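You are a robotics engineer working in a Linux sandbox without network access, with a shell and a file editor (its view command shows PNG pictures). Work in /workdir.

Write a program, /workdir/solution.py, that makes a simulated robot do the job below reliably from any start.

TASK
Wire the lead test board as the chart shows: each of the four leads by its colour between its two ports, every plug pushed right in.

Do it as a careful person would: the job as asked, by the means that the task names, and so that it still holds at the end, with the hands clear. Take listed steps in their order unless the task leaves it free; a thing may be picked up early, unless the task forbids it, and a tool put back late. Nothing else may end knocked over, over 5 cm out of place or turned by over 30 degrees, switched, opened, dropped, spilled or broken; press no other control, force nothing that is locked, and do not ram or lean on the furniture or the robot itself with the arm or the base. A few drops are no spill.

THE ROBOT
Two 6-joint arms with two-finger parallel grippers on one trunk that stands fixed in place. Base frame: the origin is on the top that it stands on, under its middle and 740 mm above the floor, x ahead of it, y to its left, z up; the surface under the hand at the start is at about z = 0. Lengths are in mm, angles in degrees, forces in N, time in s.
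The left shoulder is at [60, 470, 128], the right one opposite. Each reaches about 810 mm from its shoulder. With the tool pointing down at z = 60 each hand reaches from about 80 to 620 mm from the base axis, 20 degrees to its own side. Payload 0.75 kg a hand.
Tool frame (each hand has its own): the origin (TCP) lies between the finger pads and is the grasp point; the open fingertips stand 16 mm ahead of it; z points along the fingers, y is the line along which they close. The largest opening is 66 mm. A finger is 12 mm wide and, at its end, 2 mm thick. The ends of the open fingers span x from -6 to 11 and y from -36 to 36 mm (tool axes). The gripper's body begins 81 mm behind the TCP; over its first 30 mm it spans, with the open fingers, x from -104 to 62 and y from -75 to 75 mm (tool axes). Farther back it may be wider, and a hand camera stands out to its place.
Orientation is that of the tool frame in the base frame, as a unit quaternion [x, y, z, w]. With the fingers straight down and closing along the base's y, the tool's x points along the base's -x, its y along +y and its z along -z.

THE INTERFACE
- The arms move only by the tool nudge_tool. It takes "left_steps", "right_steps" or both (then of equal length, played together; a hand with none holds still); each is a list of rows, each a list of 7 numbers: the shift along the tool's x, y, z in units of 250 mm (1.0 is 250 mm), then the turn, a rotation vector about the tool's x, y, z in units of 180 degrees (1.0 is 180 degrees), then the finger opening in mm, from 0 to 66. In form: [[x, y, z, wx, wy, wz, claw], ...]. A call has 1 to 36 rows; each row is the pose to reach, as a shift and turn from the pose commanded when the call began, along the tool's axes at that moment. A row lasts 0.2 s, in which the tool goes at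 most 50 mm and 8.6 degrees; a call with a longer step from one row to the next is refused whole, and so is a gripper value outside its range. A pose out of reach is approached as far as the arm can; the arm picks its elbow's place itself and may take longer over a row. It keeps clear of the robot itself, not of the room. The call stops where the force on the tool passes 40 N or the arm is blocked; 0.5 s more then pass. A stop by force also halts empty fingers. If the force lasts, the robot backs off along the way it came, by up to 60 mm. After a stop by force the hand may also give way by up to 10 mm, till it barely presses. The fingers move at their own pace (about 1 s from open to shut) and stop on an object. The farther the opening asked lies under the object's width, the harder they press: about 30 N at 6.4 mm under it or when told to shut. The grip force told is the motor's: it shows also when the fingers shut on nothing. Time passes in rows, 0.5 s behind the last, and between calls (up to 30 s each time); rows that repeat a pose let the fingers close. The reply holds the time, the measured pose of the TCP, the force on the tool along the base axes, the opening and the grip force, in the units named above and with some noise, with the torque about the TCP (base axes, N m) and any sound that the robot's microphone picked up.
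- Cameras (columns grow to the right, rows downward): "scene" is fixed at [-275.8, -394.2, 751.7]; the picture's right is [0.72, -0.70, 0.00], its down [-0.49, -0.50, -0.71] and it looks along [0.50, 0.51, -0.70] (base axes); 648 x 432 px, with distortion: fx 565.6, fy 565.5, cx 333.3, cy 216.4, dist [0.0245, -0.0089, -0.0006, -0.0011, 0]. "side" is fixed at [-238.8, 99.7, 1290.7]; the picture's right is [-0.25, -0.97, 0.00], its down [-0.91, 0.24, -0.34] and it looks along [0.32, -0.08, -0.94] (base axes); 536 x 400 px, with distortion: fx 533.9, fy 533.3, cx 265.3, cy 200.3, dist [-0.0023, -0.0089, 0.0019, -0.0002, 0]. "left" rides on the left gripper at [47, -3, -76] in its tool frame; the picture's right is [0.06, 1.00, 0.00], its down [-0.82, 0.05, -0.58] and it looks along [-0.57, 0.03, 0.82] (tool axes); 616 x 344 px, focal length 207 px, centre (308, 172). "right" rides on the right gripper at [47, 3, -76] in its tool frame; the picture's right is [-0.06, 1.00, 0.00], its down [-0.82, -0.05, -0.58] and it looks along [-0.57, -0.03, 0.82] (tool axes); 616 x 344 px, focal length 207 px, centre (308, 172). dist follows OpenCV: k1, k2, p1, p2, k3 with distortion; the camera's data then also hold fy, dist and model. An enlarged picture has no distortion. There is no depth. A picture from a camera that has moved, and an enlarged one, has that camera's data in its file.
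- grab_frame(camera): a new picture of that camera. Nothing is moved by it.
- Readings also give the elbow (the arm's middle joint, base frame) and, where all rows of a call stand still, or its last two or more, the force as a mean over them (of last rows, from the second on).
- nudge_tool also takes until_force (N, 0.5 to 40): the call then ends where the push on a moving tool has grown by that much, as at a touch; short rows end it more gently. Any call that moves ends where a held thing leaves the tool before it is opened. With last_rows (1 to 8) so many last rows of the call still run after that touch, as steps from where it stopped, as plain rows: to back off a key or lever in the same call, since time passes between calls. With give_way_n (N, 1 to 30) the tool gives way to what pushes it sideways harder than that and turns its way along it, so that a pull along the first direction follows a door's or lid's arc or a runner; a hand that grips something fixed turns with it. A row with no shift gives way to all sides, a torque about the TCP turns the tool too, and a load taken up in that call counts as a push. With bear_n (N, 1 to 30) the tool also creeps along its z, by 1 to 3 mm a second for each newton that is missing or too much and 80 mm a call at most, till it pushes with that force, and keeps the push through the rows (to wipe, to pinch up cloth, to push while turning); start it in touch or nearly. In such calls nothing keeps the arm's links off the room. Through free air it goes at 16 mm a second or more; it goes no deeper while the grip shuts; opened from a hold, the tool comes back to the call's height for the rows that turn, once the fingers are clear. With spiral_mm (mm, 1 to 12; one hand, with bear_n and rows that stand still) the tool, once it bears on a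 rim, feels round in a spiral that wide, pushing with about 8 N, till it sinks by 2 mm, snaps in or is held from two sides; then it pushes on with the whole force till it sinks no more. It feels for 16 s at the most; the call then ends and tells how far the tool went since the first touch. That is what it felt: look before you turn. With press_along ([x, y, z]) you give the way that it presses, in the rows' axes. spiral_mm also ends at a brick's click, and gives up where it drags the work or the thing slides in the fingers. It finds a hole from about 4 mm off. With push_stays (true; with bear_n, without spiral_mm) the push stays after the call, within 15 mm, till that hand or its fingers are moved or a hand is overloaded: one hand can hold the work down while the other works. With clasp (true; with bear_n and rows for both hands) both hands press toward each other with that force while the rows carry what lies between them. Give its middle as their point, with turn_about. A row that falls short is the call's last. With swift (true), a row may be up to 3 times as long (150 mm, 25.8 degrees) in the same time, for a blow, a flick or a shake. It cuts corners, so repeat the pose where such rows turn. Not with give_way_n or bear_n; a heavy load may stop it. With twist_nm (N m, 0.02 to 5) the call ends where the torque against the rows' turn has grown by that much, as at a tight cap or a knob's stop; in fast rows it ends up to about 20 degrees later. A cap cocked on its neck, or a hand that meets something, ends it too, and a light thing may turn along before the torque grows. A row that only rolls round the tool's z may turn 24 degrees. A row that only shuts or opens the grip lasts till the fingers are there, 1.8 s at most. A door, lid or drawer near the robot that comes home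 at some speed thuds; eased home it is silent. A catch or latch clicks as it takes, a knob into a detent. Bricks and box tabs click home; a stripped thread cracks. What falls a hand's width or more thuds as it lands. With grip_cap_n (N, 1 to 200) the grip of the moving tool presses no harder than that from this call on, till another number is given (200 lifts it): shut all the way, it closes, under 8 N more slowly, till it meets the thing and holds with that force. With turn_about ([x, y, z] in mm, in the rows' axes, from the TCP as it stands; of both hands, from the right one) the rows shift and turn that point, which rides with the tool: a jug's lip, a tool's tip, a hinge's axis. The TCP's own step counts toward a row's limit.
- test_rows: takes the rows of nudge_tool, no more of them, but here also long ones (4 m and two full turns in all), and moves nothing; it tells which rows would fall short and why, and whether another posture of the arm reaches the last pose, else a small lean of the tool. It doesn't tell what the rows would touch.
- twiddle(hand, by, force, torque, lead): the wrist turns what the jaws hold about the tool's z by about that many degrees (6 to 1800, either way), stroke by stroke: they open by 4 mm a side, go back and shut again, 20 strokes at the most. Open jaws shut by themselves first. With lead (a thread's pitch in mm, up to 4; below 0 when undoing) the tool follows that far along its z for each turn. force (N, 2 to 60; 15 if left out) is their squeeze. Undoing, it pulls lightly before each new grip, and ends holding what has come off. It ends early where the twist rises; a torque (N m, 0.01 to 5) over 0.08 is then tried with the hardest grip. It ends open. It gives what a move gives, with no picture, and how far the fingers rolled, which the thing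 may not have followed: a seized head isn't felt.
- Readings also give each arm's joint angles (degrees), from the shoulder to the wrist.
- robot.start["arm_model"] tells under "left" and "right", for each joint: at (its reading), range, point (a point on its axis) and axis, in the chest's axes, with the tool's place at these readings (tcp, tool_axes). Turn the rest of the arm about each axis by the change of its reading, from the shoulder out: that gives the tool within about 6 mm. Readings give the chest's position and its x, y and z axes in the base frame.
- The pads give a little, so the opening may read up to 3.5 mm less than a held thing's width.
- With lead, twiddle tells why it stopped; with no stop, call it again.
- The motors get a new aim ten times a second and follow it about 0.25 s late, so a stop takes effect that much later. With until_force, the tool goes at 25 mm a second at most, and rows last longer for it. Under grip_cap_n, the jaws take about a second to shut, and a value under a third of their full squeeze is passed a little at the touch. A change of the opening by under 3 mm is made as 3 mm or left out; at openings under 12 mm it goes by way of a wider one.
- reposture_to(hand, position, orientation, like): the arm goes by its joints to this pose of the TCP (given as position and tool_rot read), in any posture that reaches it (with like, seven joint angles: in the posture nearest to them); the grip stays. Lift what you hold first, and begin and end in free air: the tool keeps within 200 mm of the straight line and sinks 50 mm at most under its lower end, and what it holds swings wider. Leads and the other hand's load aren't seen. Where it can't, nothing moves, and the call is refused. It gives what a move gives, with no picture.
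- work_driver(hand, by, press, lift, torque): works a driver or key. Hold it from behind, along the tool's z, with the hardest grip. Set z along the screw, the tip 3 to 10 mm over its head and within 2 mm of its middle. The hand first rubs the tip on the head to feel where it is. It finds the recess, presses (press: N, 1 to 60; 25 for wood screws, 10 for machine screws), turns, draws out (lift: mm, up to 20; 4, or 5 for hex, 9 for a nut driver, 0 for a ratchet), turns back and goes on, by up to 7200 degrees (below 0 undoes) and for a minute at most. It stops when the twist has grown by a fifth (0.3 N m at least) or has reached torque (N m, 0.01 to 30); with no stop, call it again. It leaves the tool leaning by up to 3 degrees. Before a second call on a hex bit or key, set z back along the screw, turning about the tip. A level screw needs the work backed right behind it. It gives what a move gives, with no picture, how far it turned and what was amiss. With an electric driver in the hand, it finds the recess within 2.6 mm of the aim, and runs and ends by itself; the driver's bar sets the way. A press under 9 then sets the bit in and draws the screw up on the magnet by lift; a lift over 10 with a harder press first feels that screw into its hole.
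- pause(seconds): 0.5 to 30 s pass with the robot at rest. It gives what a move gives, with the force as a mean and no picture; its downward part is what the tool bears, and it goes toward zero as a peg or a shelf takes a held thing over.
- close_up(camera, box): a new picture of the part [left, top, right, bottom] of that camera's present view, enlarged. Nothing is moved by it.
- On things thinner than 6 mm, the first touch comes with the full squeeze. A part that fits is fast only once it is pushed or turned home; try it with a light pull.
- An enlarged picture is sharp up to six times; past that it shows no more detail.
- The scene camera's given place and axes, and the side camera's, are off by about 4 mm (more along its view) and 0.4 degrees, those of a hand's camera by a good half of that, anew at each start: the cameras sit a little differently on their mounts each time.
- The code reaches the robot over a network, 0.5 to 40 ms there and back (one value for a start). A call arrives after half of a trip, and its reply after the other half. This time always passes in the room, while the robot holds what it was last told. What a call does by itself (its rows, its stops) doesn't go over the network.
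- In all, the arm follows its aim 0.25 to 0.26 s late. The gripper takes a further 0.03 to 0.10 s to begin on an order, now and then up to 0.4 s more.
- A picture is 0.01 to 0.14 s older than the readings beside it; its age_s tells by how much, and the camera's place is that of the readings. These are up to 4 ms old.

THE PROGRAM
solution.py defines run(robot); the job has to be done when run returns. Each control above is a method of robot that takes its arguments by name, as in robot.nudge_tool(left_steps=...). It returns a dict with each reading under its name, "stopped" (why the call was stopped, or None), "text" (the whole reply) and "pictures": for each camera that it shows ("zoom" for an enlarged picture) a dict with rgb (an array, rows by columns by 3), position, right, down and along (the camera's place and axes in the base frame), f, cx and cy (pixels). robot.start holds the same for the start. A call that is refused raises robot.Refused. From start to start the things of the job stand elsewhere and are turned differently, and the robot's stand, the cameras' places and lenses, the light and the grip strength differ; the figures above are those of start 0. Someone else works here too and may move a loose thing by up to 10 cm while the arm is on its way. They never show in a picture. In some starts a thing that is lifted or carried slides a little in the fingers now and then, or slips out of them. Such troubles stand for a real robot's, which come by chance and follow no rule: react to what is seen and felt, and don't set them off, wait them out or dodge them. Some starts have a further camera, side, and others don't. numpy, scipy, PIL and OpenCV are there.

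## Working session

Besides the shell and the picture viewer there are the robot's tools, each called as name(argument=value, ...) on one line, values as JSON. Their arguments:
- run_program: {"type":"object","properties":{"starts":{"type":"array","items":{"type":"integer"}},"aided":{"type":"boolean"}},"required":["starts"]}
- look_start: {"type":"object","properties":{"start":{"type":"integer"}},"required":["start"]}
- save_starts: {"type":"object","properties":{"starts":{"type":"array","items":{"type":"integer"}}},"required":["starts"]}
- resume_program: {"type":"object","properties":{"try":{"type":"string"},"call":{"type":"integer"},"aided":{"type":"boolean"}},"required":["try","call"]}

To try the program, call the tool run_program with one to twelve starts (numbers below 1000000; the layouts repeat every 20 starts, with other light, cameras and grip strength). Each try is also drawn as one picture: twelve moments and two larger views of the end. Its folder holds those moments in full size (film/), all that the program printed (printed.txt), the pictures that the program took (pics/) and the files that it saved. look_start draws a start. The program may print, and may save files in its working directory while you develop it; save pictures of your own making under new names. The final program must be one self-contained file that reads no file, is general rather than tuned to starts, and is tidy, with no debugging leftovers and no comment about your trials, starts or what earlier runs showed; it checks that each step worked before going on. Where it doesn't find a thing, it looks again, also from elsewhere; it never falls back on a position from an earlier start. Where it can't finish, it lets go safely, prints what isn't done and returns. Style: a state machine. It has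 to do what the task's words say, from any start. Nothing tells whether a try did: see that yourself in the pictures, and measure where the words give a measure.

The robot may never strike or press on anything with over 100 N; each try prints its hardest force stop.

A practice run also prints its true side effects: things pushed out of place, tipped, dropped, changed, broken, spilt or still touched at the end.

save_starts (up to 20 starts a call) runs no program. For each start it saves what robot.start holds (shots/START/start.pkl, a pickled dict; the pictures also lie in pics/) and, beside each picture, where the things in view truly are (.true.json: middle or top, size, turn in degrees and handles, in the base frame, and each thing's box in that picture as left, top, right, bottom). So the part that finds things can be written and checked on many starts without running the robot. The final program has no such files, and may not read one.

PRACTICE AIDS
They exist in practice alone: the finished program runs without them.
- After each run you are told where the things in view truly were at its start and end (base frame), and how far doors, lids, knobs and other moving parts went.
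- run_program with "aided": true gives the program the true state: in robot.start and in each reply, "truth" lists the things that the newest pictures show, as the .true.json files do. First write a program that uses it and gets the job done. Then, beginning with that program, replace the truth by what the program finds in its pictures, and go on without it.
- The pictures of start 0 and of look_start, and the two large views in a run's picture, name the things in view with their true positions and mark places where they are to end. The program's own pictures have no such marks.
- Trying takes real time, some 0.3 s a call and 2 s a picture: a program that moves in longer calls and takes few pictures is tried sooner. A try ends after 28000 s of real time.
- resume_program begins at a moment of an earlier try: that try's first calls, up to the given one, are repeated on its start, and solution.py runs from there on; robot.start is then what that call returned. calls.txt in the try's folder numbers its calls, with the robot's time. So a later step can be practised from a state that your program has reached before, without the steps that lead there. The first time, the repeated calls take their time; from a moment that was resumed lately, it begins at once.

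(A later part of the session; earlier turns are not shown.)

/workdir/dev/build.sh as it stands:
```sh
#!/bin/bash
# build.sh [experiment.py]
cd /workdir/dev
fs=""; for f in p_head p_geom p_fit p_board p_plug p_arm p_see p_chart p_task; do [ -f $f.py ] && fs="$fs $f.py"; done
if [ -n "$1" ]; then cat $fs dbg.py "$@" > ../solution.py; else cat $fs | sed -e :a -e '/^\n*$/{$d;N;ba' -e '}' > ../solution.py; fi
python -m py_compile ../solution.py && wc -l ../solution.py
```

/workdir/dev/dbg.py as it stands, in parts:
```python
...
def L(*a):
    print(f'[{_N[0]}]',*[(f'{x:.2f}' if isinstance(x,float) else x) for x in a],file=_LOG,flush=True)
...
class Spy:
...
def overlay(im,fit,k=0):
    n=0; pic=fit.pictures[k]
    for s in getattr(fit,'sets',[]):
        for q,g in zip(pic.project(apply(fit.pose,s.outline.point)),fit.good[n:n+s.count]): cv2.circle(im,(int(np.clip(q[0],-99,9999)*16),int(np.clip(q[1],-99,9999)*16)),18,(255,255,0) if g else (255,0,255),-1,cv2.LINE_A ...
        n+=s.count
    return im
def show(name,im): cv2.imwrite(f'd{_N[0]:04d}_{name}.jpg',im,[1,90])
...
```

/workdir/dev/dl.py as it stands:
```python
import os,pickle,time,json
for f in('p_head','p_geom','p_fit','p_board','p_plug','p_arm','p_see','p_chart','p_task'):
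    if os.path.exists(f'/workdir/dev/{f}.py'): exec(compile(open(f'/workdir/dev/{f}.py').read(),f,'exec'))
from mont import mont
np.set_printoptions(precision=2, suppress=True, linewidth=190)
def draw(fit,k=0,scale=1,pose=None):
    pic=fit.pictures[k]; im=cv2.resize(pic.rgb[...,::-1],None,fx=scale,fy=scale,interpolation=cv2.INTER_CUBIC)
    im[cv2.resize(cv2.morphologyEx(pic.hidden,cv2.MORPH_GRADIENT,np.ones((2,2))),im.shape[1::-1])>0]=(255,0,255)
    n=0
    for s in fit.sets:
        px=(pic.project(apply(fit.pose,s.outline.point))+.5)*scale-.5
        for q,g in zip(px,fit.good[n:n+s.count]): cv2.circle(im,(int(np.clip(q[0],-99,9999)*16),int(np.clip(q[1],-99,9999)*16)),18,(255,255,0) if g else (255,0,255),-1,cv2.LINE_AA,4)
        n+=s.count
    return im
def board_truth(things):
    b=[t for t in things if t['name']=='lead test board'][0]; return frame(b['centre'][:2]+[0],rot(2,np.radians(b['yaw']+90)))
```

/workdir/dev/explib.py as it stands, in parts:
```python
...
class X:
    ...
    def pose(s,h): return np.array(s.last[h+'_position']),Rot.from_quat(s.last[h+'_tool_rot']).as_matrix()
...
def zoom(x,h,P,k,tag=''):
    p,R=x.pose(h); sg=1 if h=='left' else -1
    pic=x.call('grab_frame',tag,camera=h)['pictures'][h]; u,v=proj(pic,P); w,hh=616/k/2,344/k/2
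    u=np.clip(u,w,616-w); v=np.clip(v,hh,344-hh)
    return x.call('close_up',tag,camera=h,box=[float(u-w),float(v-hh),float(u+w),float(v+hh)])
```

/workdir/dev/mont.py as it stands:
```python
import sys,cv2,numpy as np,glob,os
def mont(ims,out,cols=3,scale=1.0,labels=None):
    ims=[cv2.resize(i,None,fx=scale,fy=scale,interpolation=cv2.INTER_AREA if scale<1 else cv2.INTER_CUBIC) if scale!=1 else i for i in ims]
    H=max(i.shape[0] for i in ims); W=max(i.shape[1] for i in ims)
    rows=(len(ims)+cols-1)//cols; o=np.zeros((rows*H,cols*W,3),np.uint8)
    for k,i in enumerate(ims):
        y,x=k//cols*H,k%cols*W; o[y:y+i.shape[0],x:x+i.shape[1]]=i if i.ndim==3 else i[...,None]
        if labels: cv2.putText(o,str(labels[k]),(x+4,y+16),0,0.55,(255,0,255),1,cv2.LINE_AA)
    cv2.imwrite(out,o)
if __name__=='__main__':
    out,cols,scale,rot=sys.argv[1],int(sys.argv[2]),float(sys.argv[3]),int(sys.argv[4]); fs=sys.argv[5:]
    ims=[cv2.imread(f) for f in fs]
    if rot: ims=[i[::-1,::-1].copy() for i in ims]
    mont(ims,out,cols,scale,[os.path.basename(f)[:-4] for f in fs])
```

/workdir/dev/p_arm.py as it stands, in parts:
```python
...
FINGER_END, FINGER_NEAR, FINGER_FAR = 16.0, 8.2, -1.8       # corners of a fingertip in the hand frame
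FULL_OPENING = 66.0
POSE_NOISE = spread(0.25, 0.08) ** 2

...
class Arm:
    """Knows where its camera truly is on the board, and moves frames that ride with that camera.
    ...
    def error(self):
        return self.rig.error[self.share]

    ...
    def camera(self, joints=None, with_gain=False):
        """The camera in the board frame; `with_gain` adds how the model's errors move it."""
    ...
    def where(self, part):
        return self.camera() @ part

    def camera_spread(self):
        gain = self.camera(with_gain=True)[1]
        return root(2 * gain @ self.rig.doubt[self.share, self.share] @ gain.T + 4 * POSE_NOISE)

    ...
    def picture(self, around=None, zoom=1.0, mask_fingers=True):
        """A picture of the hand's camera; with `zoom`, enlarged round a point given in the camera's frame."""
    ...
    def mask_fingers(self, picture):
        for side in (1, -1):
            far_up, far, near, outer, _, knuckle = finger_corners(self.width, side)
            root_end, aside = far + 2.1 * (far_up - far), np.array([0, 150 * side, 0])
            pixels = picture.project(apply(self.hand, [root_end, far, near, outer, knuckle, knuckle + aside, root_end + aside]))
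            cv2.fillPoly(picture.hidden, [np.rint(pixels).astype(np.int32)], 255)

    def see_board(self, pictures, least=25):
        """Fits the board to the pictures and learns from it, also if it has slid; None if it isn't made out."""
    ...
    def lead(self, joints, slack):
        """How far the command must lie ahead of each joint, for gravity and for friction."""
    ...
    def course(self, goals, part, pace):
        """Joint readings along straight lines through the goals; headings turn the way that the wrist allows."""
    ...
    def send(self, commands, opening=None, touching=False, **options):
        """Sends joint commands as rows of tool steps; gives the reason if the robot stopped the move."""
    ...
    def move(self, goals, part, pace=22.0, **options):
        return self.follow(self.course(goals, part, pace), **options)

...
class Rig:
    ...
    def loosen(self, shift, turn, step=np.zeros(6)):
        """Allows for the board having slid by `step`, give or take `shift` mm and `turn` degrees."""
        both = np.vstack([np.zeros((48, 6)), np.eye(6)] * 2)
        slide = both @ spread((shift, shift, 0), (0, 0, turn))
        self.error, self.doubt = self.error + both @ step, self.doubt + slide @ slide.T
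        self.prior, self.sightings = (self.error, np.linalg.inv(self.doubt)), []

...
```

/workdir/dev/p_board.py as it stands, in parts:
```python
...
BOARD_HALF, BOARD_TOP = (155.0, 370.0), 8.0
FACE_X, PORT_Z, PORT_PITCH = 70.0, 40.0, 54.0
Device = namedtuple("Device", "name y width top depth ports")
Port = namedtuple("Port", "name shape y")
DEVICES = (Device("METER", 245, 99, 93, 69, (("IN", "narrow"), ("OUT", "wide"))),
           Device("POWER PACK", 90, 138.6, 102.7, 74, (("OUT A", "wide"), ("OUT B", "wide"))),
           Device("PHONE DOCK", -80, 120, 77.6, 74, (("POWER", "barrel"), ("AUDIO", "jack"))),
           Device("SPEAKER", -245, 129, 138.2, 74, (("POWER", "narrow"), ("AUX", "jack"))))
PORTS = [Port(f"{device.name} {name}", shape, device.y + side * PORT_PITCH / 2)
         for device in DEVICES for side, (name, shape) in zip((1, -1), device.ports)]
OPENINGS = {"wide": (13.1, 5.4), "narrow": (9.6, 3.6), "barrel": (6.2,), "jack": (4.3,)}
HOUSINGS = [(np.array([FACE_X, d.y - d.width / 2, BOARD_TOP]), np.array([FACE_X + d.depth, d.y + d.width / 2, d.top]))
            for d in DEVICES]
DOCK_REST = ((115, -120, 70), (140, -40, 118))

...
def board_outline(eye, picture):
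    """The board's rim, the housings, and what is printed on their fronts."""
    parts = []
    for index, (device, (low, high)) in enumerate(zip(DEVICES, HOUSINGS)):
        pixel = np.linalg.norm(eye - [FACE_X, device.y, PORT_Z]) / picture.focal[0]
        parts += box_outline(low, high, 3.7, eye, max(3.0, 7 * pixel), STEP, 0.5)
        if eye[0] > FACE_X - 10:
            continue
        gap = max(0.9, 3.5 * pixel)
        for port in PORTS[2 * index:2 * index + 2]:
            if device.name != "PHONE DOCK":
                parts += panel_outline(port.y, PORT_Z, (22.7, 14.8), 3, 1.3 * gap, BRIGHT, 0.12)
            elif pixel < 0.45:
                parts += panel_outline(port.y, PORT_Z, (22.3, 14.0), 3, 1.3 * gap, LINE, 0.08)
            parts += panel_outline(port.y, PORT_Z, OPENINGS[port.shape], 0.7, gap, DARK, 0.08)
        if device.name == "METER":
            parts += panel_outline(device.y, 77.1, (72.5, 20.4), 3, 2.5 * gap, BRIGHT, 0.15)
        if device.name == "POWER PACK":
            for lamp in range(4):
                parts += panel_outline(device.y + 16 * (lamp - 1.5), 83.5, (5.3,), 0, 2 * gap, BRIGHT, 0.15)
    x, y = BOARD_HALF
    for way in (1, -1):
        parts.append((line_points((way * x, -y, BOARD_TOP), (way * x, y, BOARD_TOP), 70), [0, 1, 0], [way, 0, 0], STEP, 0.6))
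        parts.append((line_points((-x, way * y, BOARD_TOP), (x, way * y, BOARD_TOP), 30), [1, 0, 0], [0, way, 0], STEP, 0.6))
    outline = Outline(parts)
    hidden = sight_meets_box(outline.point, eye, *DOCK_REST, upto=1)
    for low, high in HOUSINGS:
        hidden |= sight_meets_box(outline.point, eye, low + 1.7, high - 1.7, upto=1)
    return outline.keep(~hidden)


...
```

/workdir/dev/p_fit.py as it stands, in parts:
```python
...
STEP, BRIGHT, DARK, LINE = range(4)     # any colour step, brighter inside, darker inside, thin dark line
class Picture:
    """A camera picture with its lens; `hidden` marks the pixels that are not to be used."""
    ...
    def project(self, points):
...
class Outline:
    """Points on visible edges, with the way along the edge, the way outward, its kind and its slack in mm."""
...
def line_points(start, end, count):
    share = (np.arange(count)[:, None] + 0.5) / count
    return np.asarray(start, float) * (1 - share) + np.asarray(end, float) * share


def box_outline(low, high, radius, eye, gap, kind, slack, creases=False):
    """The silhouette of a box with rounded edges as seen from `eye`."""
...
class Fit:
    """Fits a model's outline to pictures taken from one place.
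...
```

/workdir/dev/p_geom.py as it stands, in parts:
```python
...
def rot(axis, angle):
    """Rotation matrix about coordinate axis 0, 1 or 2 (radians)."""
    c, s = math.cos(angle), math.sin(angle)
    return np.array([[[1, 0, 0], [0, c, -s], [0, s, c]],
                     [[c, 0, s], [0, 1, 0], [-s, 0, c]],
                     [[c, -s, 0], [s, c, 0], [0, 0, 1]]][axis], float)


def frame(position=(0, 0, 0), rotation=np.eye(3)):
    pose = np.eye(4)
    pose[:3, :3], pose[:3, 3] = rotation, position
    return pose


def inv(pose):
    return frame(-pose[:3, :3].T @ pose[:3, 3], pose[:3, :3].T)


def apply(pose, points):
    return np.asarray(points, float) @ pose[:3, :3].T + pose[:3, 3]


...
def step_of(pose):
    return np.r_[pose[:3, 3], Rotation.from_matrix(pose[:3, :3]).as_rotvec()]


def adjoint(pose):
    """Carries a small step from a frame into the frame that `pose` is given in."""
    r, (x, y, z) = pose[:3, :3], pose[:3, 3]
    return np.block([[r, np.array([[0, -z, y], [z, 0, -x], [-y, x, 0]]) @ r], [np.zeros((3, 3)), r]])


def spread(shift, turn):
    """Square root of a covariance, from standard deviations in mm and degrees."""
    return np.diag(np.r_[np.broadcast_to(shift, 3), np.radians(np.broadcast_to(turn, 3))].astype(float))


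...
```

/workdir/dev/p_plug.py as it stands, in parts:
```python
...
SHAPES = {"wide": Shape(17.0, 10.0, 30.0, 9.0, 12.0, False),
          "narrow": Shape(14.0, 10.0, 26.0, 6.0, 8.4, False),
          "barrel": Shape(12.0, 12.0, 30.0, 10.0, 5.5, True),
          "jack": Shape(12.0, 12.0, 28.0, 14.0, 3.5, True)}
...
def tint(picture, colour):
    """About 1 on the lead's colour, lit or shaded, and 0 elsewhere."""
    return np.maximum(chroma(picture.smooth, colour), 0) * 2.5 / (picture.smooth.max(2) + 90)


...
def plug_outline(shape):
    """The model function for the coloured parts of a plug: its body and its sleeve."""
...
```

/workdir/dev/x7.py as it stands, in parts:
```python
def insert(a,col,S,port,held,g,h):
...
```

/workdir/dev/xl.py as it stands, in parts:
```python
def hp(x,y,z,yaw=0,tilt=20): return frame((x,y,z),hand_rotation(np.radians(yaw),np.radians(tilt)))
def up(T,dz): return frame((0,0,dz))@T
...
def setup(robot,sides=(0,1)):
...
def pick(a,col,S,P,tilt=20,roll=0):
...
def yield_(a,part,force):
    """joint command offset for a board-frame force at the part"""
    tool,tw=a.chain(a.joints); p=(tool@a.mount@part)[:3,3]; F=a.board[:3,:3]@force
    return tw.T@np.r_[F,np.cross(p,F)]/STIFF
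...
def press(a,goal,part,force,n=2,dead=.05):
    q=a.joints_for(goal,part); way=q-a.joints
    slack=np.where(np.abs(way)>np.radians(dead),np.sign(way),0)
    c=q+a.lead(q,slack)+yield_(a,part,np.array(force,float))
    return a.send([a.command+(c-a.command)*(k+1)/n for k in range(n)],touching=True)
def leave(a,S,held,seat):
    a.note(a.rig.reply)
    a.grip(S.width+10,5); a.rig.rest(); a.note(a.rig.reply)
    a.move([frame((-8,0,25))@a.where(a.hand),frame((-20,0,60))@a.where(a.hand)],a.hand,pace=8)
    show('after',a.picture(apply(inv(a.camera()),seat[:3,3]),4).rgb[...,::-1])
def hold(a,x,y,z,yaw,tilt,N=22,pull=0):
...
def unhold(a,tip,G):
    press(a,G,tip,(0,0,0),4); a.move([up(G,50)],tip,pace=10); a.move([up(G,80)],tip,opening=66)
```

View /workdir/v/a.png

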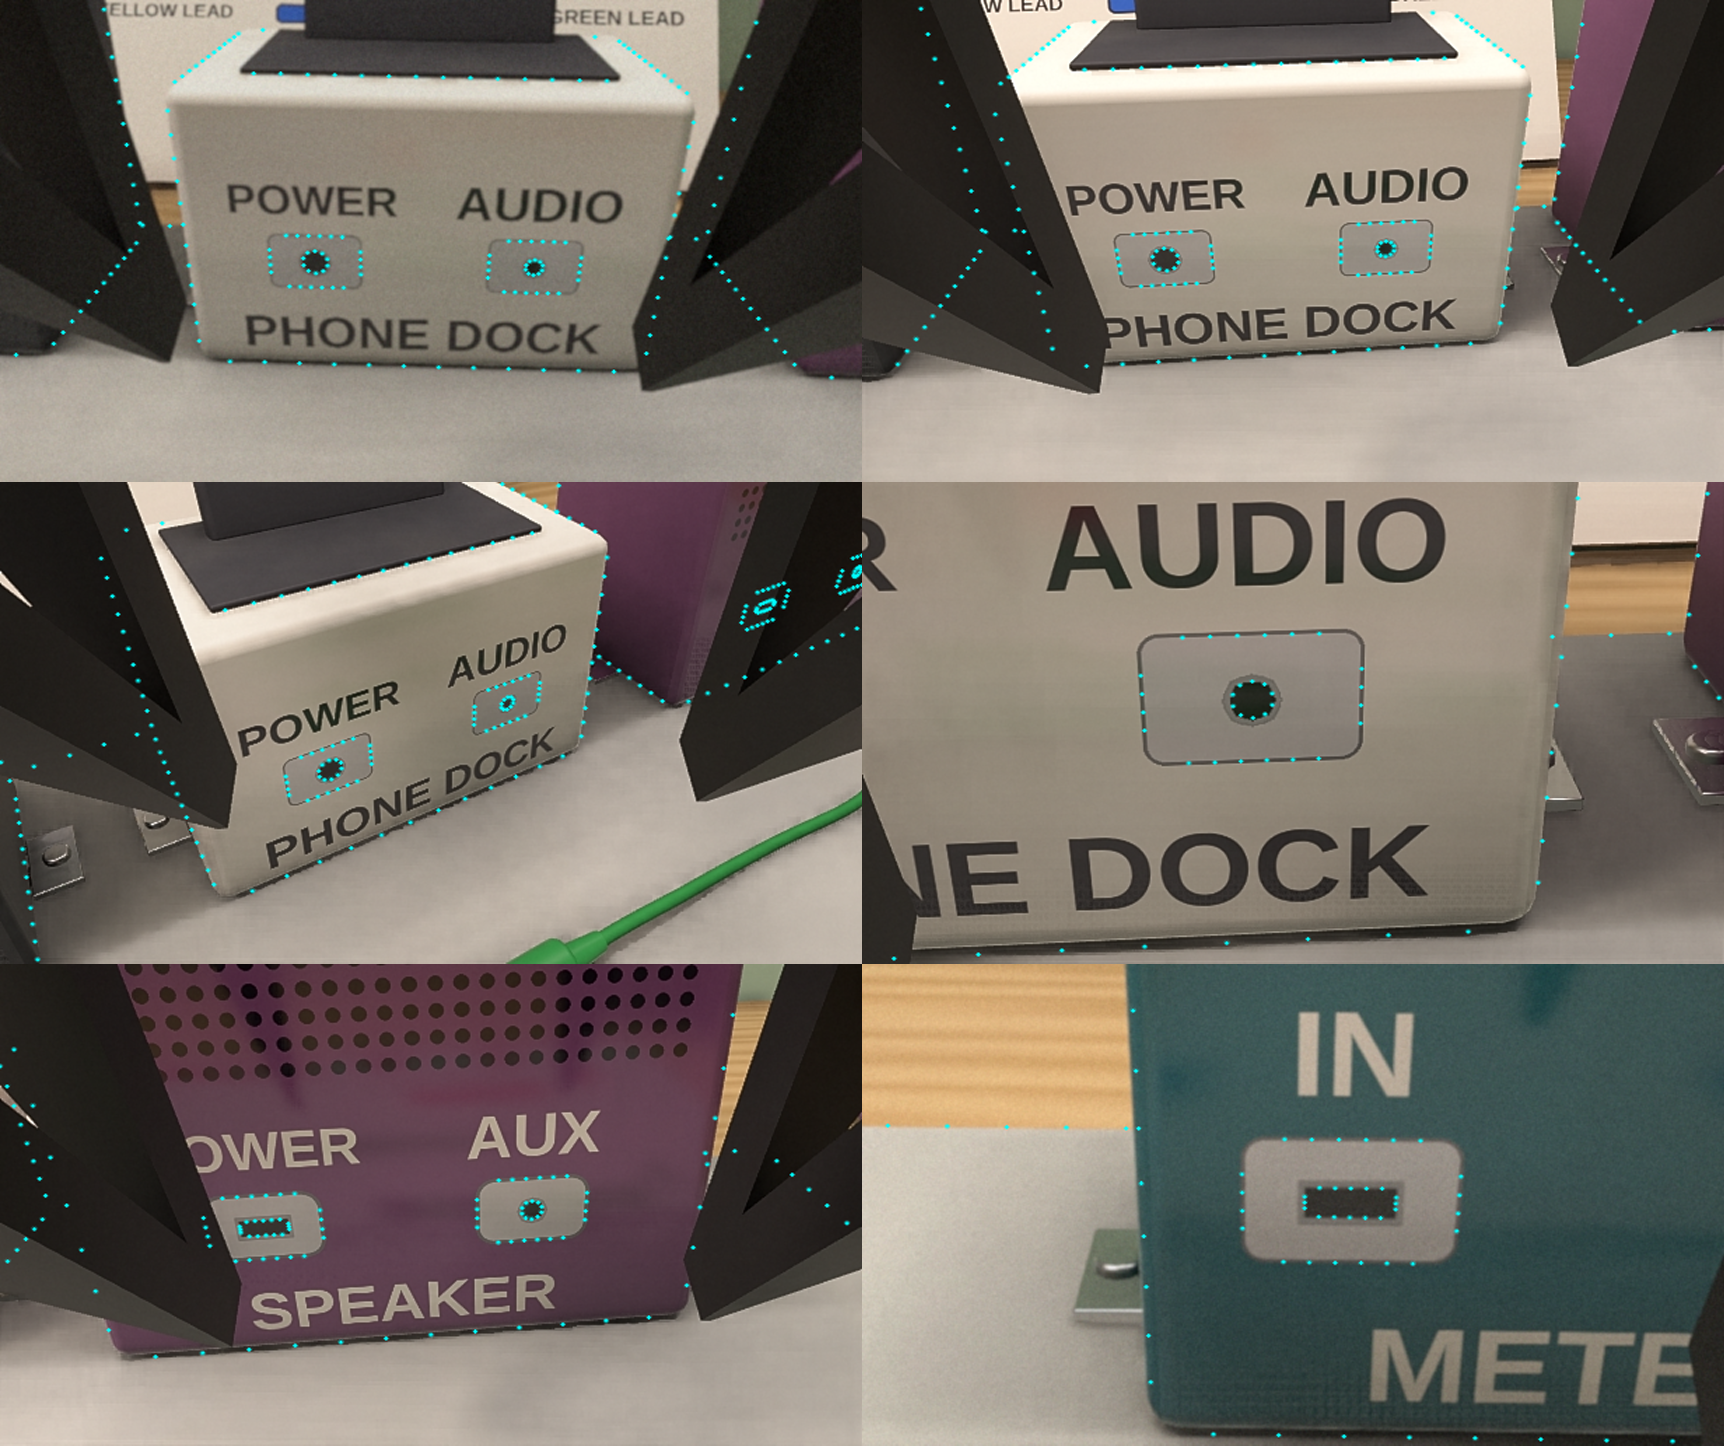

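```bash
cd /workdir/runs/013_start19; python - <<'E'
import cv2,numpy as np,sys
sys.path.insert(0,'/workdir/dev'); from mont import mont
ims=[]
for f in('057_right','032_right','027_right','023_right'):
    im=cv2.imread(f'pics/{f}.png'); im=np.clip(255*(im/255.)**.6,0,255).astype(np.uint8); im=cv2.resize(im,None,fx=1.5,fy=1.5,interpolation=cv2.INTER_CUBIC)
    for x in range(0,616,50): cv2.line(im,(int(x*1.5),0),(int(x*1.5),600),(0,255,255),1); cv2.putText(im,str(x),(int(x*1.5)+2,12),0,.4,(0,0,255))
    for y in range(0,344,50): cv2.line(im,(0,int(y*1.5)),(1000,int(y*1.5)),(0,255,255),1); cv2.putText(im,str(y),(2,int(y*1.5)+12),0,.4,(0,0,255))
    ims.append(im)
mont(ims,'/workdir/v/a.png',2,1)
E
python - <<'E'
import pickle,numpy as np
np.set_printoptions(precision=3,suppress=True)
d=pickle.load(open('/workdir/runs/013_start19/k0034_held.pkl','rb')); print(d['hand'],d['w'])
E
cat pics/057_right.json
```

```text
[[-0.059  0.998  0.001 -1.373]
 [-0.817 -0.048 -0.575 -3.539]
 [-0.574 -0.035  0.818 89.62 ]
 [ 0.     0.     0.     1.   ]] 10.6
{"position": [253.8, -100.2, 107.2], "right": [0.0239, 0.9994, 0.0228], "down": [0.5591, -0.0323, 0.8285], "along": [0.8288, -0.0071, -0.5594], "f": 207.4, "cx": 308.0, "cy": 172.0, "age_s": 0.052}
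```

View /workdir/v/a.png

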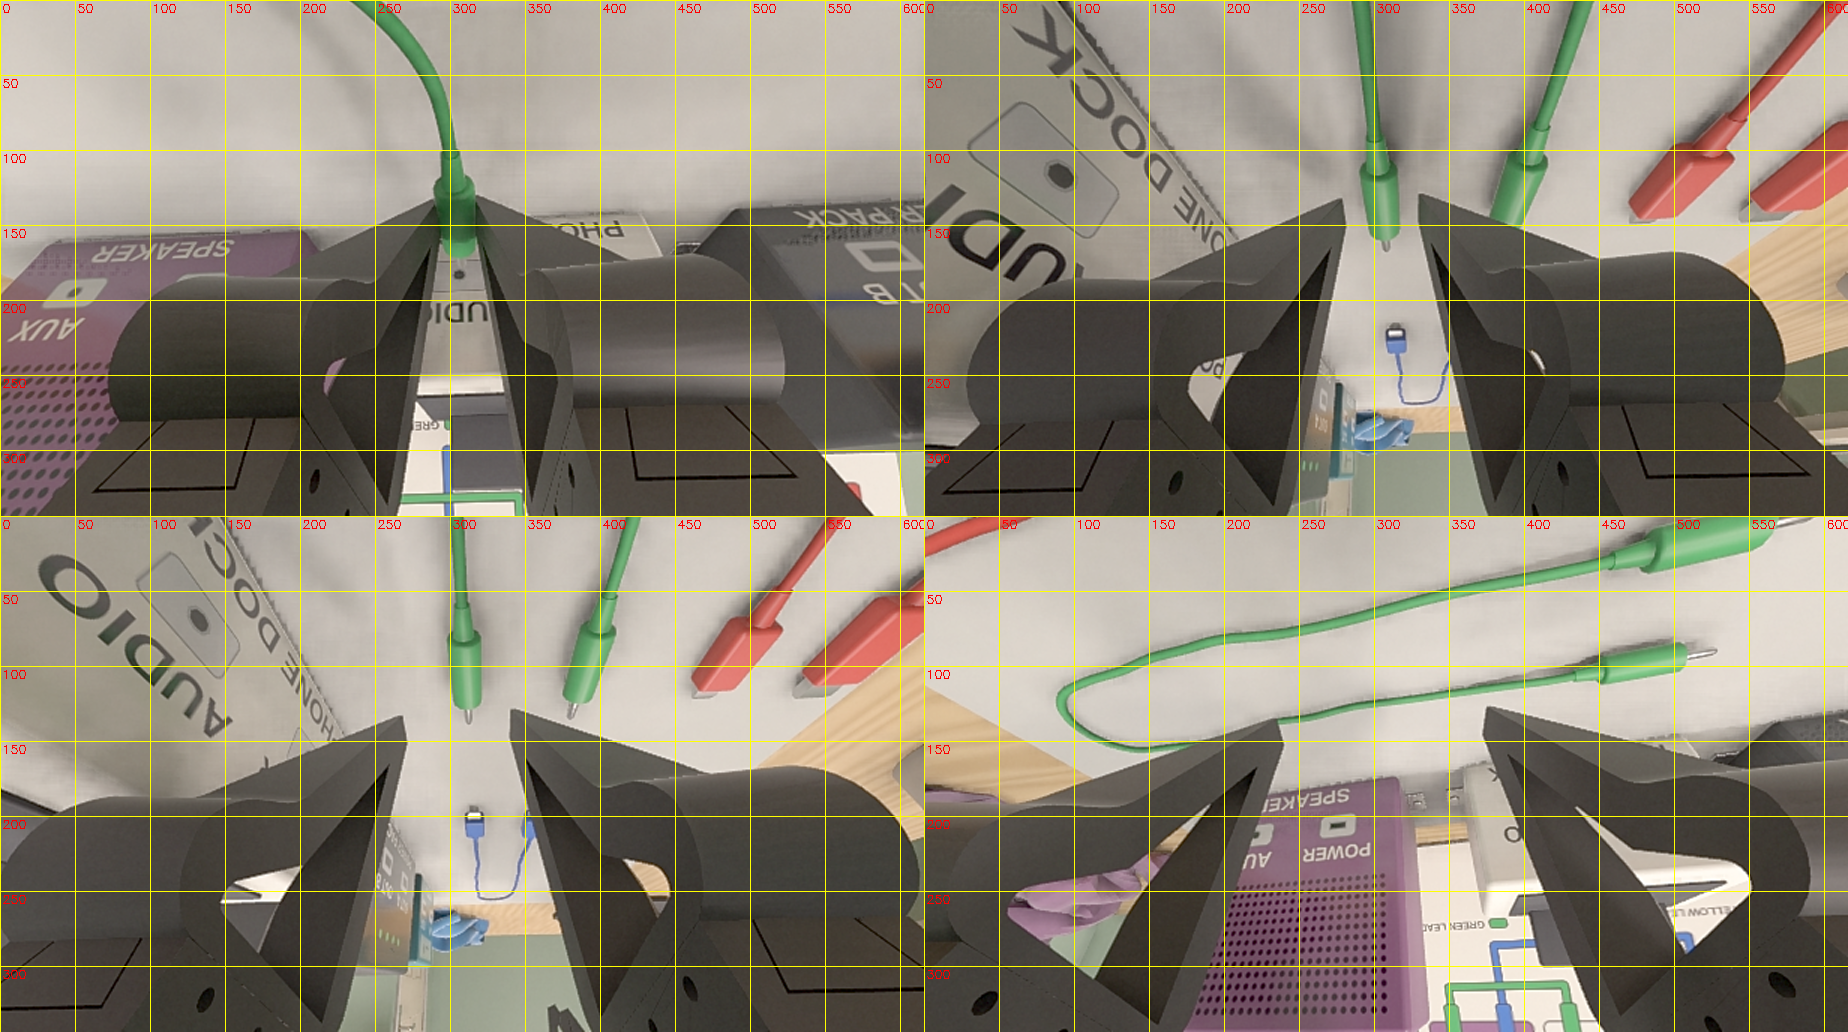

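```bash
cd /workdir/dev; python - <<'E'
exec(open('dl.py').read())
H=pickle.load(open('/workdir/runs/013_start19/k0034_held.pkl','rb'))['hand']
def bp(u,v,d): return apply(inv(H),np.array([(u-308)/207.4*d,(v-172)/207.4*d,d]))
for pts in ([(415,173,45),(462,169,34),(495,182,31),(515,215,30),(523,245,29),(520,268,29),(572,344,24)],[(180,185,45),(135,185,34),(100,200,31),(80,230,30),(72,262,29),(80,281,29),(35,344,24)]):
    print(np.array([bp(*p)-[0,5.3*np.sign(p[0]-308),0] for p in pts]))
E
```

```text
[[ 21.09  20.62 -38.64]
 [ 27.86  23.06 -47.23]
 [ 27.8   25.77 -50.82]
 [ 24.4   27.57 -54.36]
 [ 21.71  27.53 -57.47]
 [ 19.11  26.96 -59.32]
 [ 16.63  27.73 -67.13]]
[[ 21.99 -19.8  -40.18]
 [ 28.9  -19.97 -48.79]
 [ 29.11 -22.69 -52.42]
 [ 26.36 -24.75 -55.66]
 [ 23.51 -24.93 -58.89]
 [ 21.27 -23.94 -60.42]
 [ 20.32 -23.7  -67.19]]
```

```bash
cd /workdir/dev; python - <<'E'
s=open('p_board.py').read()
s=s.replace('''DEVICES = (Device("METER", 245, 99, 93, 69,''','''DEVICES = (Device("METER", 245.3, 98.6, 92.9, 69,''')
s=s.replace('Device("POWER PACK", 90, 138.6, 102.7, 74,','Device("POWER PACK", 90.1, 138.5, 102.7, 74,')
s=s.replace('Device("PHONE DOCK", -80, 120, 77.6, 74,','Device("PHONE DOCK", -80, 119.4, 83.3, 74,')
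s=s.replace('Device("SPEAKER", -245, 129, 138.2, 74,','Device("SPEAKER", -245.2, 128.6, 138, 75,')
s=s.replace('"wide": (13.1, 5.4), "narrow": (9.6, 3.6), "barrel": (6.2,), "jack": (4.3,)','"wide": (13.1, 5.4), "narrow": (9.5, 3.5), "barrel": (6.2,), "jack": (4.2,)')
s=s.replace('DOCK_REST = ((115, -120, 70), (140, -40, 118))','DOCK_PAD, DOCK_REST = ((83.1, -34, 83.3), (83.1, -126, 83.3)), ((112, -120, 70), (140, -40, 122))')
s=s.replace("(22.7, 14.8)","(22.6, 14.7)").replace("(22.3, 14.0)","(22.4, 14.4)")
s=s.replace('''        if device.name == "POWER PACK":
''','''        if device.name == "PHONE DOCK" and eye[2] > device.top + 5:
            parts.append((line_points(*DOCK_PAD, round(25 / gap)), [0, 1, 0], [-1, 0, -0.3], DARK, 0.2))
        if device.name == "POWER PACK":
''')
s=s.replace('''    outline = Outline(parts)
    hidden = sight''','''    outline = Outline(parts)
    in_shade = (outline.point[:, 2] < BOARD_TOP + 4) & (np.abs(outline.point[:, 0] - 110) < 43) & (np.abs(outline.point[:, 1]) < 330)
    outline.slack[in_shade] = 2.5
    hidden = sight''')
s=s.replace("box_outline(low, high, 3.7,","box_outline(low, high, 3.5,")
open('p_board.py','w').write(s)
s=open('p_arm.py').read()
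s=s.replace('''            root_end, aside = far + 2.1 * (far_up - far), np.array([0, 150 * side, 0])
            pixels = picture.project(apply(self.hand, [root_end, far, near, outer, knuckle, knuckle + aside, root_end + aside]))
''','''            bulge = (FINGER_BULGE + [0, self.width / 2, 0]) * [1, side, 1]
            pixels = picture.project(apply(self.hand, [far + 2.1 * (far_up - far), far, near, outer, knuckle, *bulge]))
''')
s=s.replace('''FULL_OPENING = 66.0
''','''FINGER_BULGE = np.array([[18, 23, -31], [30, 22.5, -48], [30, 26, -52], [26, 28.5, -55.5], [21, 28.5, -60], [16, 30, -73]])
FULL_OPENING = 66.0
''')
open('p_arm.py','w').write(s)
E
cat > dk4.py <<'E'
exec(open('dl.py').read())
R='/workdir/runs/013_start19/'
def load(n):
    import glob
    f=glob.glob(R+f'pics/{n:03d}_*.json')[0]; d=json.load(open(f)); d['rgb']=cv2.imread(f[:-5]+'.png')[...,::-1].copy(); return Picture(d)
class A: pass
import glob
print([os.path.basename(f) for f in sorted(glob.glob(R+'pics/*.png'))][40:70])
B=board_truth(json.load(open('/workdir/shots/19/pics/'+[f for f in os.listdir('/workdir/shots/19/pics') if 'scene' in f and 'true' in f][0]))['things'])
ims=[]
for n,k,sh,port in((57,36,'jack',5),(134,103,'narrow',0),(202,164,'barrel',4),(274,231,'wide',2)):
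    K=pickle.load(open(R+f'k{k:04d}_held.pkl','rb')); a=A(); a.hand=K['hand']; a.width=K['w']; S=SHAPES[sh]
    pics=[load(n),load(n+1)]
    for p in pics:
        Arm.mask_fingers(a,p)
        pts=np.array([[x,y,z] for x in(-S.body-10,0) for y in(-S.width/2,S.width/2) for z in(-S.height/2,S.height/2+.4)])
        cv2.fillConvexPoly(p.hidden,cv2.convexHull(p.project(apply(K['held'],pts)).astype(np.int32)),255)
    seat=frame((70,PORTS[port].y,40)); T0=K['held']@inv(frame((-5-S.tip,0,0))@seat)
    f=Fit(pics,board_outline,T0,spread(4,1)); f=Fit(pics,board_outline,f.pose,spread(2,.5))
    C=adjoint(inv(K['held']))@f.covariance@adjoint(inv(K['held'])).T
    print(sh,step_of(inv(seat)@inv(f.pose)@K['held'])*[1,1,1,57,57,57]+[S.tip,0,0,0,0,0],f.matched,f.support,np.sqrt(np.diag(C))*[1,1,1,57,57,57])
    f1=Fit(pics[:1],board_outline,f.pose,spread(2,.5)); ims.append(draw(f1,0,1.4)[::-1,::-1].copy())
    corr=pics[0].pose@f.pose
    fs=[int(os.path.basename(x)[:3]) for x in sorted(glob.glob(R+'pics/*zoom.png'))]; fs=[x for x in fs if n+1<x<n+42][:9]
    print('   ',*[apply(inv(seat)@inv(corr)@load(x).pose@K['held'],[S.tip,0,0]) for x in fs])
mont(ims,'../v/a.png',2,1)
E
python dk4.py
```

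```text
['099_left.png', '101_right.png', '104_left.png', '105_zoom.png', '109_left.png', '110_zoom.png', '115_zoom.png', '117_zoom.png', '119_zoom.png', '123_right.png', '131_left.png', '132_zoom.png', '134_left.png', '135_zoom.png', '138_zoom.png', '140_zoom.png', '142_zoom.png', '144_zoom.png', '147_zoom.png', '149_zoom.png', '151_zoom.png', '153_zoom.png', '155_zoom.png', '157_zoom.png', '162_zoom.png', '168_left.png', '170_right.png', '173_left.png', '174_zoom.png', '178_left.png']
jack [-7.09  1.36  0.67  0.2  -0.22  0.31] 134 0.864516129032258 [0.12 0.1  0.13 0.05 0.26 0.05]
    [-3.62 -0.17  1.37] [-1.12 -0.51  1.34] [ 1.88 -2.92  1.64] [ 2.43 -0.62  0.53] [ 2.64 -0.47  0.38] [ 3.03 -0.17  0.67] [ 8.36 -0.21  1.71] [ 9.45 -0.08  2.56] [ 9.76 -0.36  2.54]
narrow [-4.1   0.08 -0.34 -0.18 -0.14 -0.01] 126 0.9264705882352942 [0.24 0.11 0.2  0.12 0.21 0.12]
    [-0.59  0.24  0.36] [-0.23  0.37 -0.29] [ 0.46  0.42 -0.25] [ 1.3   0.26 -0.17] [ 2.24  0.12 -0.1 ] [ 3.54 -0.11  0.05] [ 3.78 -0.19  0.21] [ 5.87 -0.65  0.19] [ 7.74 -0.65  0.72]
barrel [-9.56 -1.15  3.72 -0.39  0.22  0.14] 151 0.937888198757764 [0.11 0.08 0.13 0.05 0.25 0.05]
    [-5.38 -0.41  3.01] [-2.51  1.1   3.72] [ 1.34 -0.37  4.08] [ 1.31 -0.4   4.23] [ 1.16 -0.71  3.46] [ 1.13 -0.82  3.62] [ 1.34 -0.88  3.5 ] [ 1.44 -0.93  4.02] [ 1.78 -1.03  4.  ]
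wide [-6.53  0.04  3.17 -0.39 -0.08  0.37] 155 0.824468085106383 [0.15 0.07 0.13 0.06 0.19 0.06]
    [-1.97 -0.19 -0.04] [-1.94 -0.36 -0.35] [0.48 0.27 0.27] [ 2.56  0.1  -0.  ] [3.37 0.26 0.03] [ 4.77 -0.3   0.01] [ 5.34 -0.58  0.07] [9.8  0.05 0.1 ] [9.93 0.05 0.03]
```

View /workdir/v/a.png

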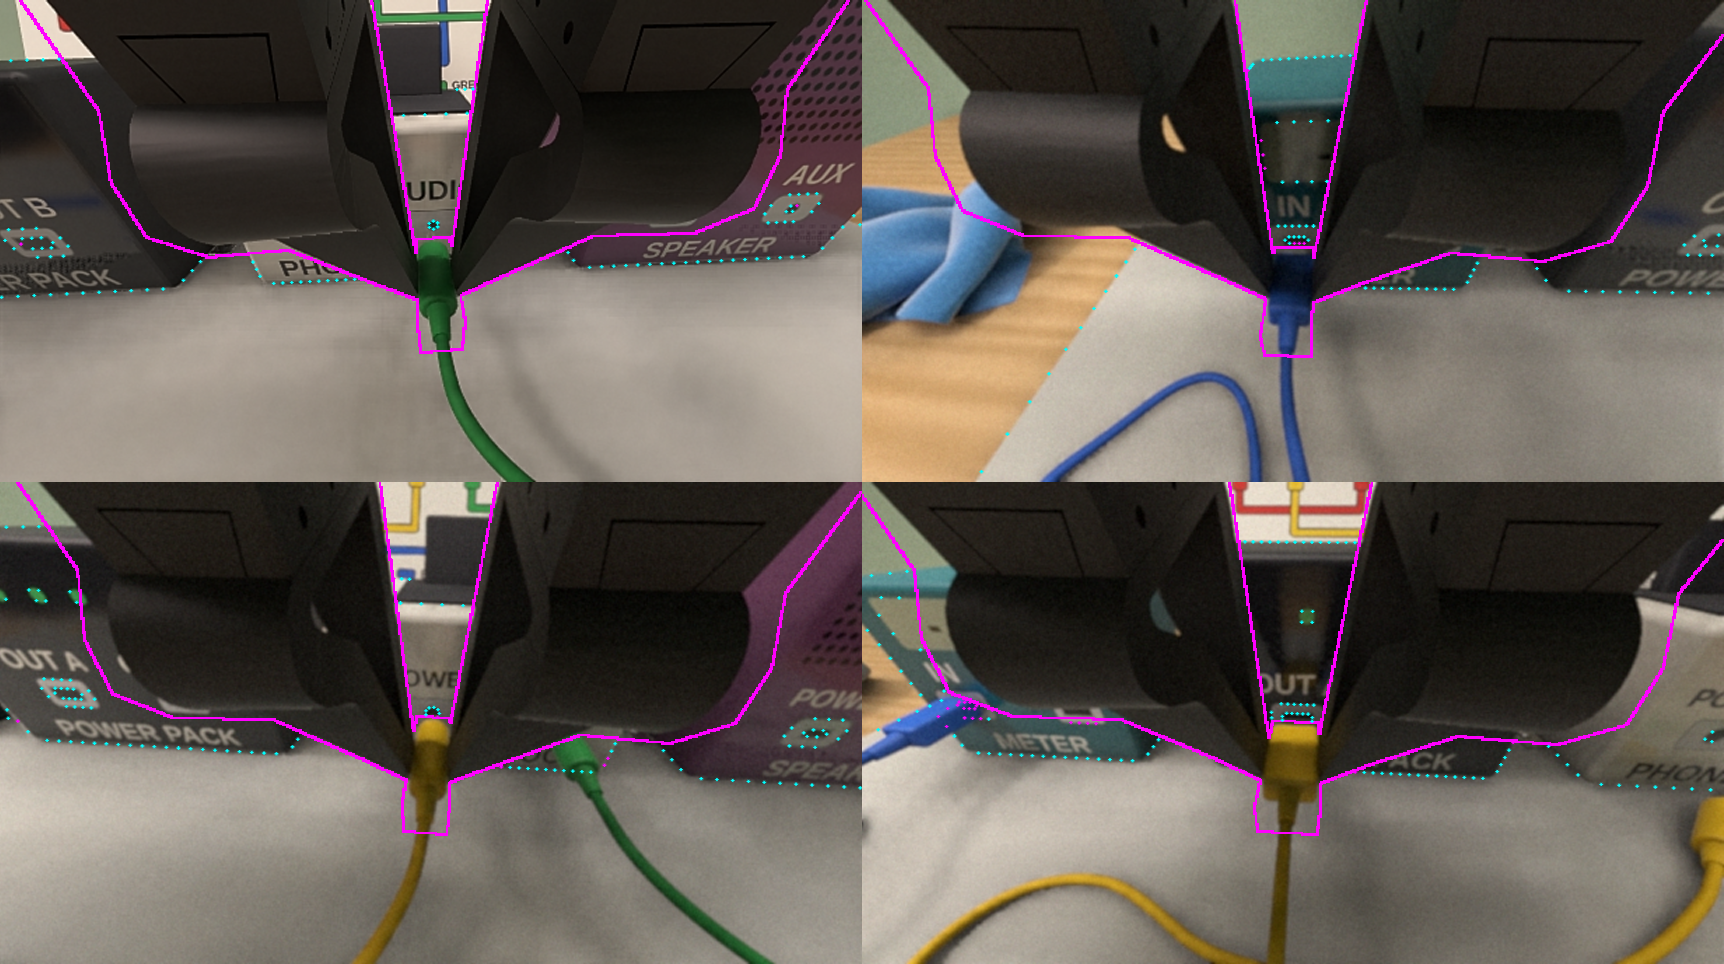

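```bash
cd /workdir/dev; sed -i 's/FINGER_BULGE = .*/FINGER_BULGE = np.array([[18, 23, -31], [29.5, 22, -48], [29.5, 25, -52], [26, 27.5, -55.5], [21, 27.5, -60], [16, 29, -73]])/' p_arm.py
cat > x8.py <<'E'
def mask_held(p,S,held):
    pts=np.array([[x,y,z] for x in(-S.body-10,0) for y in(-S.width/2,S.width/2) for z in(-S.height/2,S.height/2+.4)])
    cv2.fillConvexPoly(p.hidden,cv2.convexHull(p.project(apply(held,pts)).astype(np.int32)),255)
    pts=np.array([[x,y,z] for x in(0,S.tip) for y in(-S.tip_width/2-.3,S.tip_width/2+.3) for z in(-2.5,2.5)])
    cv2.fillConvexPoly(p.hidden,cv2.convexHull(p.project(apply(held,pts)).astype(np.int32)),255)
def gauge2(a,col,S,held0,seat,tag,learn=False):
    pics=[a.picture(apply(held0,[-12,0,0]),3.5),a.picture()]
    fp=Fit(pics[:1],plug_outline(S),held0,adjoint(held0)@adjoint(frame((-S.body/2,0,0)))@spread((1,.5,.4),(1,1.2,1.5)),[tint(pics[0],col)]); held=fp.pose
    im=draw(fp)
    for p in pics: mask_held(p,S,held)
    f=a.see_board(pics) if learn else None
    f=f or Fit(pics,board_outline,inv(a.camera()),np.c_[a.camera_spread(),adjoint(inv(a.camera()))@spread((1.5,.7,.7),.2)])
    show(tag,overlay(im,f)); T=inv(seat)@inv(f.pose)@held; tp=apply(T,[S.tip,0,0])
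    L(tag,'tip',tp,np.degrees(step_of(T)[3:]),'model',apply(inv(seat)@a.where(held),[S.tip,0,0]),f.matched,f.support,'F',np.array(a.rig.reply[a.side+'_force']),'slip',step_of(inv(held0)@held)[[0,2,4]]*[1,1,57])
    return held,tp
def stroke(a,goal,part,force,pace=4):
    path=a.course([goal],part,pace); cmds=[]
    way=path[-1]-path[0]; slack=np.where(np.abs(way)>np.radians(.05),np.sign(way),a.slack)
    cmds=[q+a.lead(q,slack) for q in path[1:]]
    cmds.append(cmds[-1]+yield_(a,part,np.array(force,float)))
    return a.send(cmds,touching=force[0]>0)
def insert(a,col,S,port,held,g,h):
    seat=frame((FACE_X,port.y,PORT_Z)); held0=held; o=[b for b in a.rig.arms if b is not a][0]
    def back(d,y=0,z=0): return frame((-d-S.tip,y,z))@seat
    a.move([up(back(40),20),back(20)],held)
    tip,G=hold(o,*h,N=15)
    a.rig.loosen(1,.2); held,tp=gauge2(a,col,S,held0,seat,'far',True)
    snap=False; aim=np.zeros(2)
    for k in range(4):
        a.move([back(16)],held,pace=4); stroke(a,back(4),held,(0,0,0)); L('dry',apply(inv(seat)@a.where(held),[S.tip,0,0]))
    held,tp=gauge2(a,col,S,held0,seat,'near',True)
    for t in range(5):
        L('--- trial',col,port.name,t,aim)
        a.move([back(12,*aim)],held,pace=4)
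        stroke(a,back(-.5,*aim),held,(3,0,0)); held,tp=gauge2(a,col,S,held0,seat,'touch'); first=tp
        if tp[0]>2 or np.hypot(*tp[1:])<1.5:
          for F in (6,9,12,15,17.5,20,22.5,25):
            x=min((inv(seat)@a.where(held))[0,3]+1,0)
            press(a,frame((x,0,0))@seat,held,(F,0,0)); snap='snap' in a.rig.reply['text']
            held,tp=gauge2(a,col,S,held0,seat,f'push{F}')
            if snap or (F>=9 and tp[0]<1.8): break
        x=(inv(seat)@a.where(held))[0,3]
        press(a,frame((x-1.5,0,0))@seat,held,(0,0,0))
        if snap or tp[0]>3: held,tp=gauge2(a,col,S,held0,seat,f'relax'); break
        aim-=.6*first[1:]
    leave(a,S,held,seat); unhold(o,tip,G); a.rig.loosen(2,.4)
    for b,s in zip(a.rig.arms,(1,-1)):
        b.move([up(b.where(b.hand),30),hp(-70,s*250,150)],b.hand,opening=66); f=b.see_board([b.picture()]); L('board now',f and f.support,b.error[48:]*[1,1,1,57,57,57])
def run(robot):
    robot=Spy(robot); rig=setup(robot); l,r=rig.arms; L('board now',l.error[48:]*[1,1,1,57,57,57])
    S=SHAPES['jack']; held,g=pick(r,'green',S,frame((10,-55,14),rot(2,np.pi/2)))
    insert(r,'green',S,PORTS[7],held,g,(100,45,102.7,-55,35))
    S=SHAPES['jack']; held,g=pick(r,'green',S,frame((-34,-55,14),rot(2,np.pi/2)))
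    insert(r,'green',S,PORTS[5],held,g,(100,70,102.7,-50,25))
    S=SHAPES['barrel']; held,g=pick(l,'yellow',S,frame((-86,55,14),rot(2,-np.pi/2)))
    insert(l,'yellow',S,PORTS[4],held,g,(100,-230,138.2,40,20))
E
./build.sh xl.py x8.py; python - <<'E'
import json,glob
for k in range(20):
    t=json.load(open(glob.glob(f'/workdir/shots/{k}/pics/*scene*.true.json')[0]))['things']
    b=[x for x in t if x['name']=='lead test board'][0]; c=[x for x in t if x['name']=='wiring chart'][0]
    print(k,b['centre'][:2],b['yaw']+90,c['centre'],c['yaw']+90,[(x['name'],x['centre']) for x in t if not any(w in x['name'] for w in('plug','lead','chart'))])
E
```

```text
921 ../solution.py
0 [250.0, 6.0] 4.0 [544.0, 55.0, 133.0] -1.0 [('blue polishing cloth', [309.0, 524.0, 18.0])]
1 [310.0, 1.0] 1.0 [598.0, 42.0, 133.0] 0.0 [('blue polishing cloth', [358.0, 524.0, 18.0])]
2 [345.0, -43.0] -2.0 [632.0, 5.0, 133.0] -2.0 [('blue polishing cloth', [408.0, 474.0, 18.0])]
3 [362.0, 115.0] 0.0 [642.0, 123.0, 133.0] 2.0 []
4 [365.0, -32.0] -1.0 [645.0, -35.0, 133.0] 0.0 []
5 [290.0, -11.0] 1.0 [580.0, 6.0, 133.0] -2.0 [('blue polishing cloth', [359.0, 524.0, 18.0])]
6 [344.0, -54.0] -1.0 [637.0, -33.0, 133.0] 3.0 [('purple t-shirt', [468.0, -618.0, 44.0])]
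7 [301.0, 10.0] -1.0 [595.0, 15.0, 133.0] 0.0 [('blue polishing cloth', [358.0, 524.0, 18.0])]
8 [290.0, -10.0] 1.0 [575.0, 47.0, 133.0] 0.0 [('blue polishing cloth', [359.0, 524.0, 18.0])]
9 [360.0, -41.0] -1.0 [645.0, -35.0, 133.0] 0.0 [('blue polishing cloth', [408.0, 474.0, 18.0])]
10 [303.0, 2.0] 1.0 [585.0, 7.0, 133.0] 0.0 []
11 [347.0, 40.0] 1.0 [642.0, 86.0, 133.0] 1.0 [('blue polishing cloth', [408.0, 574.0, 18.0])]
12 [340.0, 99.0] 0.0 [643.0, 148.0, 133.0] -1.0 [('blue polishing cloth', [409.0, 624.0, 18.0])]
13 [328.0, -29.0] -2.0 [636.0, -59.0, 133.0] 1.0 []
14 [327.0, -7.0] 0.0 [629.0, -5.0, 133.0] 5.0 [('blue polishing cloth', [409.0, 524.0, 18.0])]
15 [353.0, 1.0] 0.0 [635.0, 50.0, 133.0] -3.0 [('blue polishing cloth', [408.0, 524.0, 18.0])]
16 [308.0, -9.0] 2.0 [594.0, 44.0, 133.0] 1.0 []
17 [359.0, 57.0] 1.0 [644.0, 77.0, 133.0] -2.0 [('blue polishing cloth', [409.0, 574.0, 18.0])]
18 [362.0, 5.0] 1.0 [646.0, 1.0, 133.0] 2.0 []
19 [294.0, -1.0] 0.0 [593.0, 2.0, 133.0] 1.0 [('blue polishing cloth', [359.0, 524.0, 18.0])]
```

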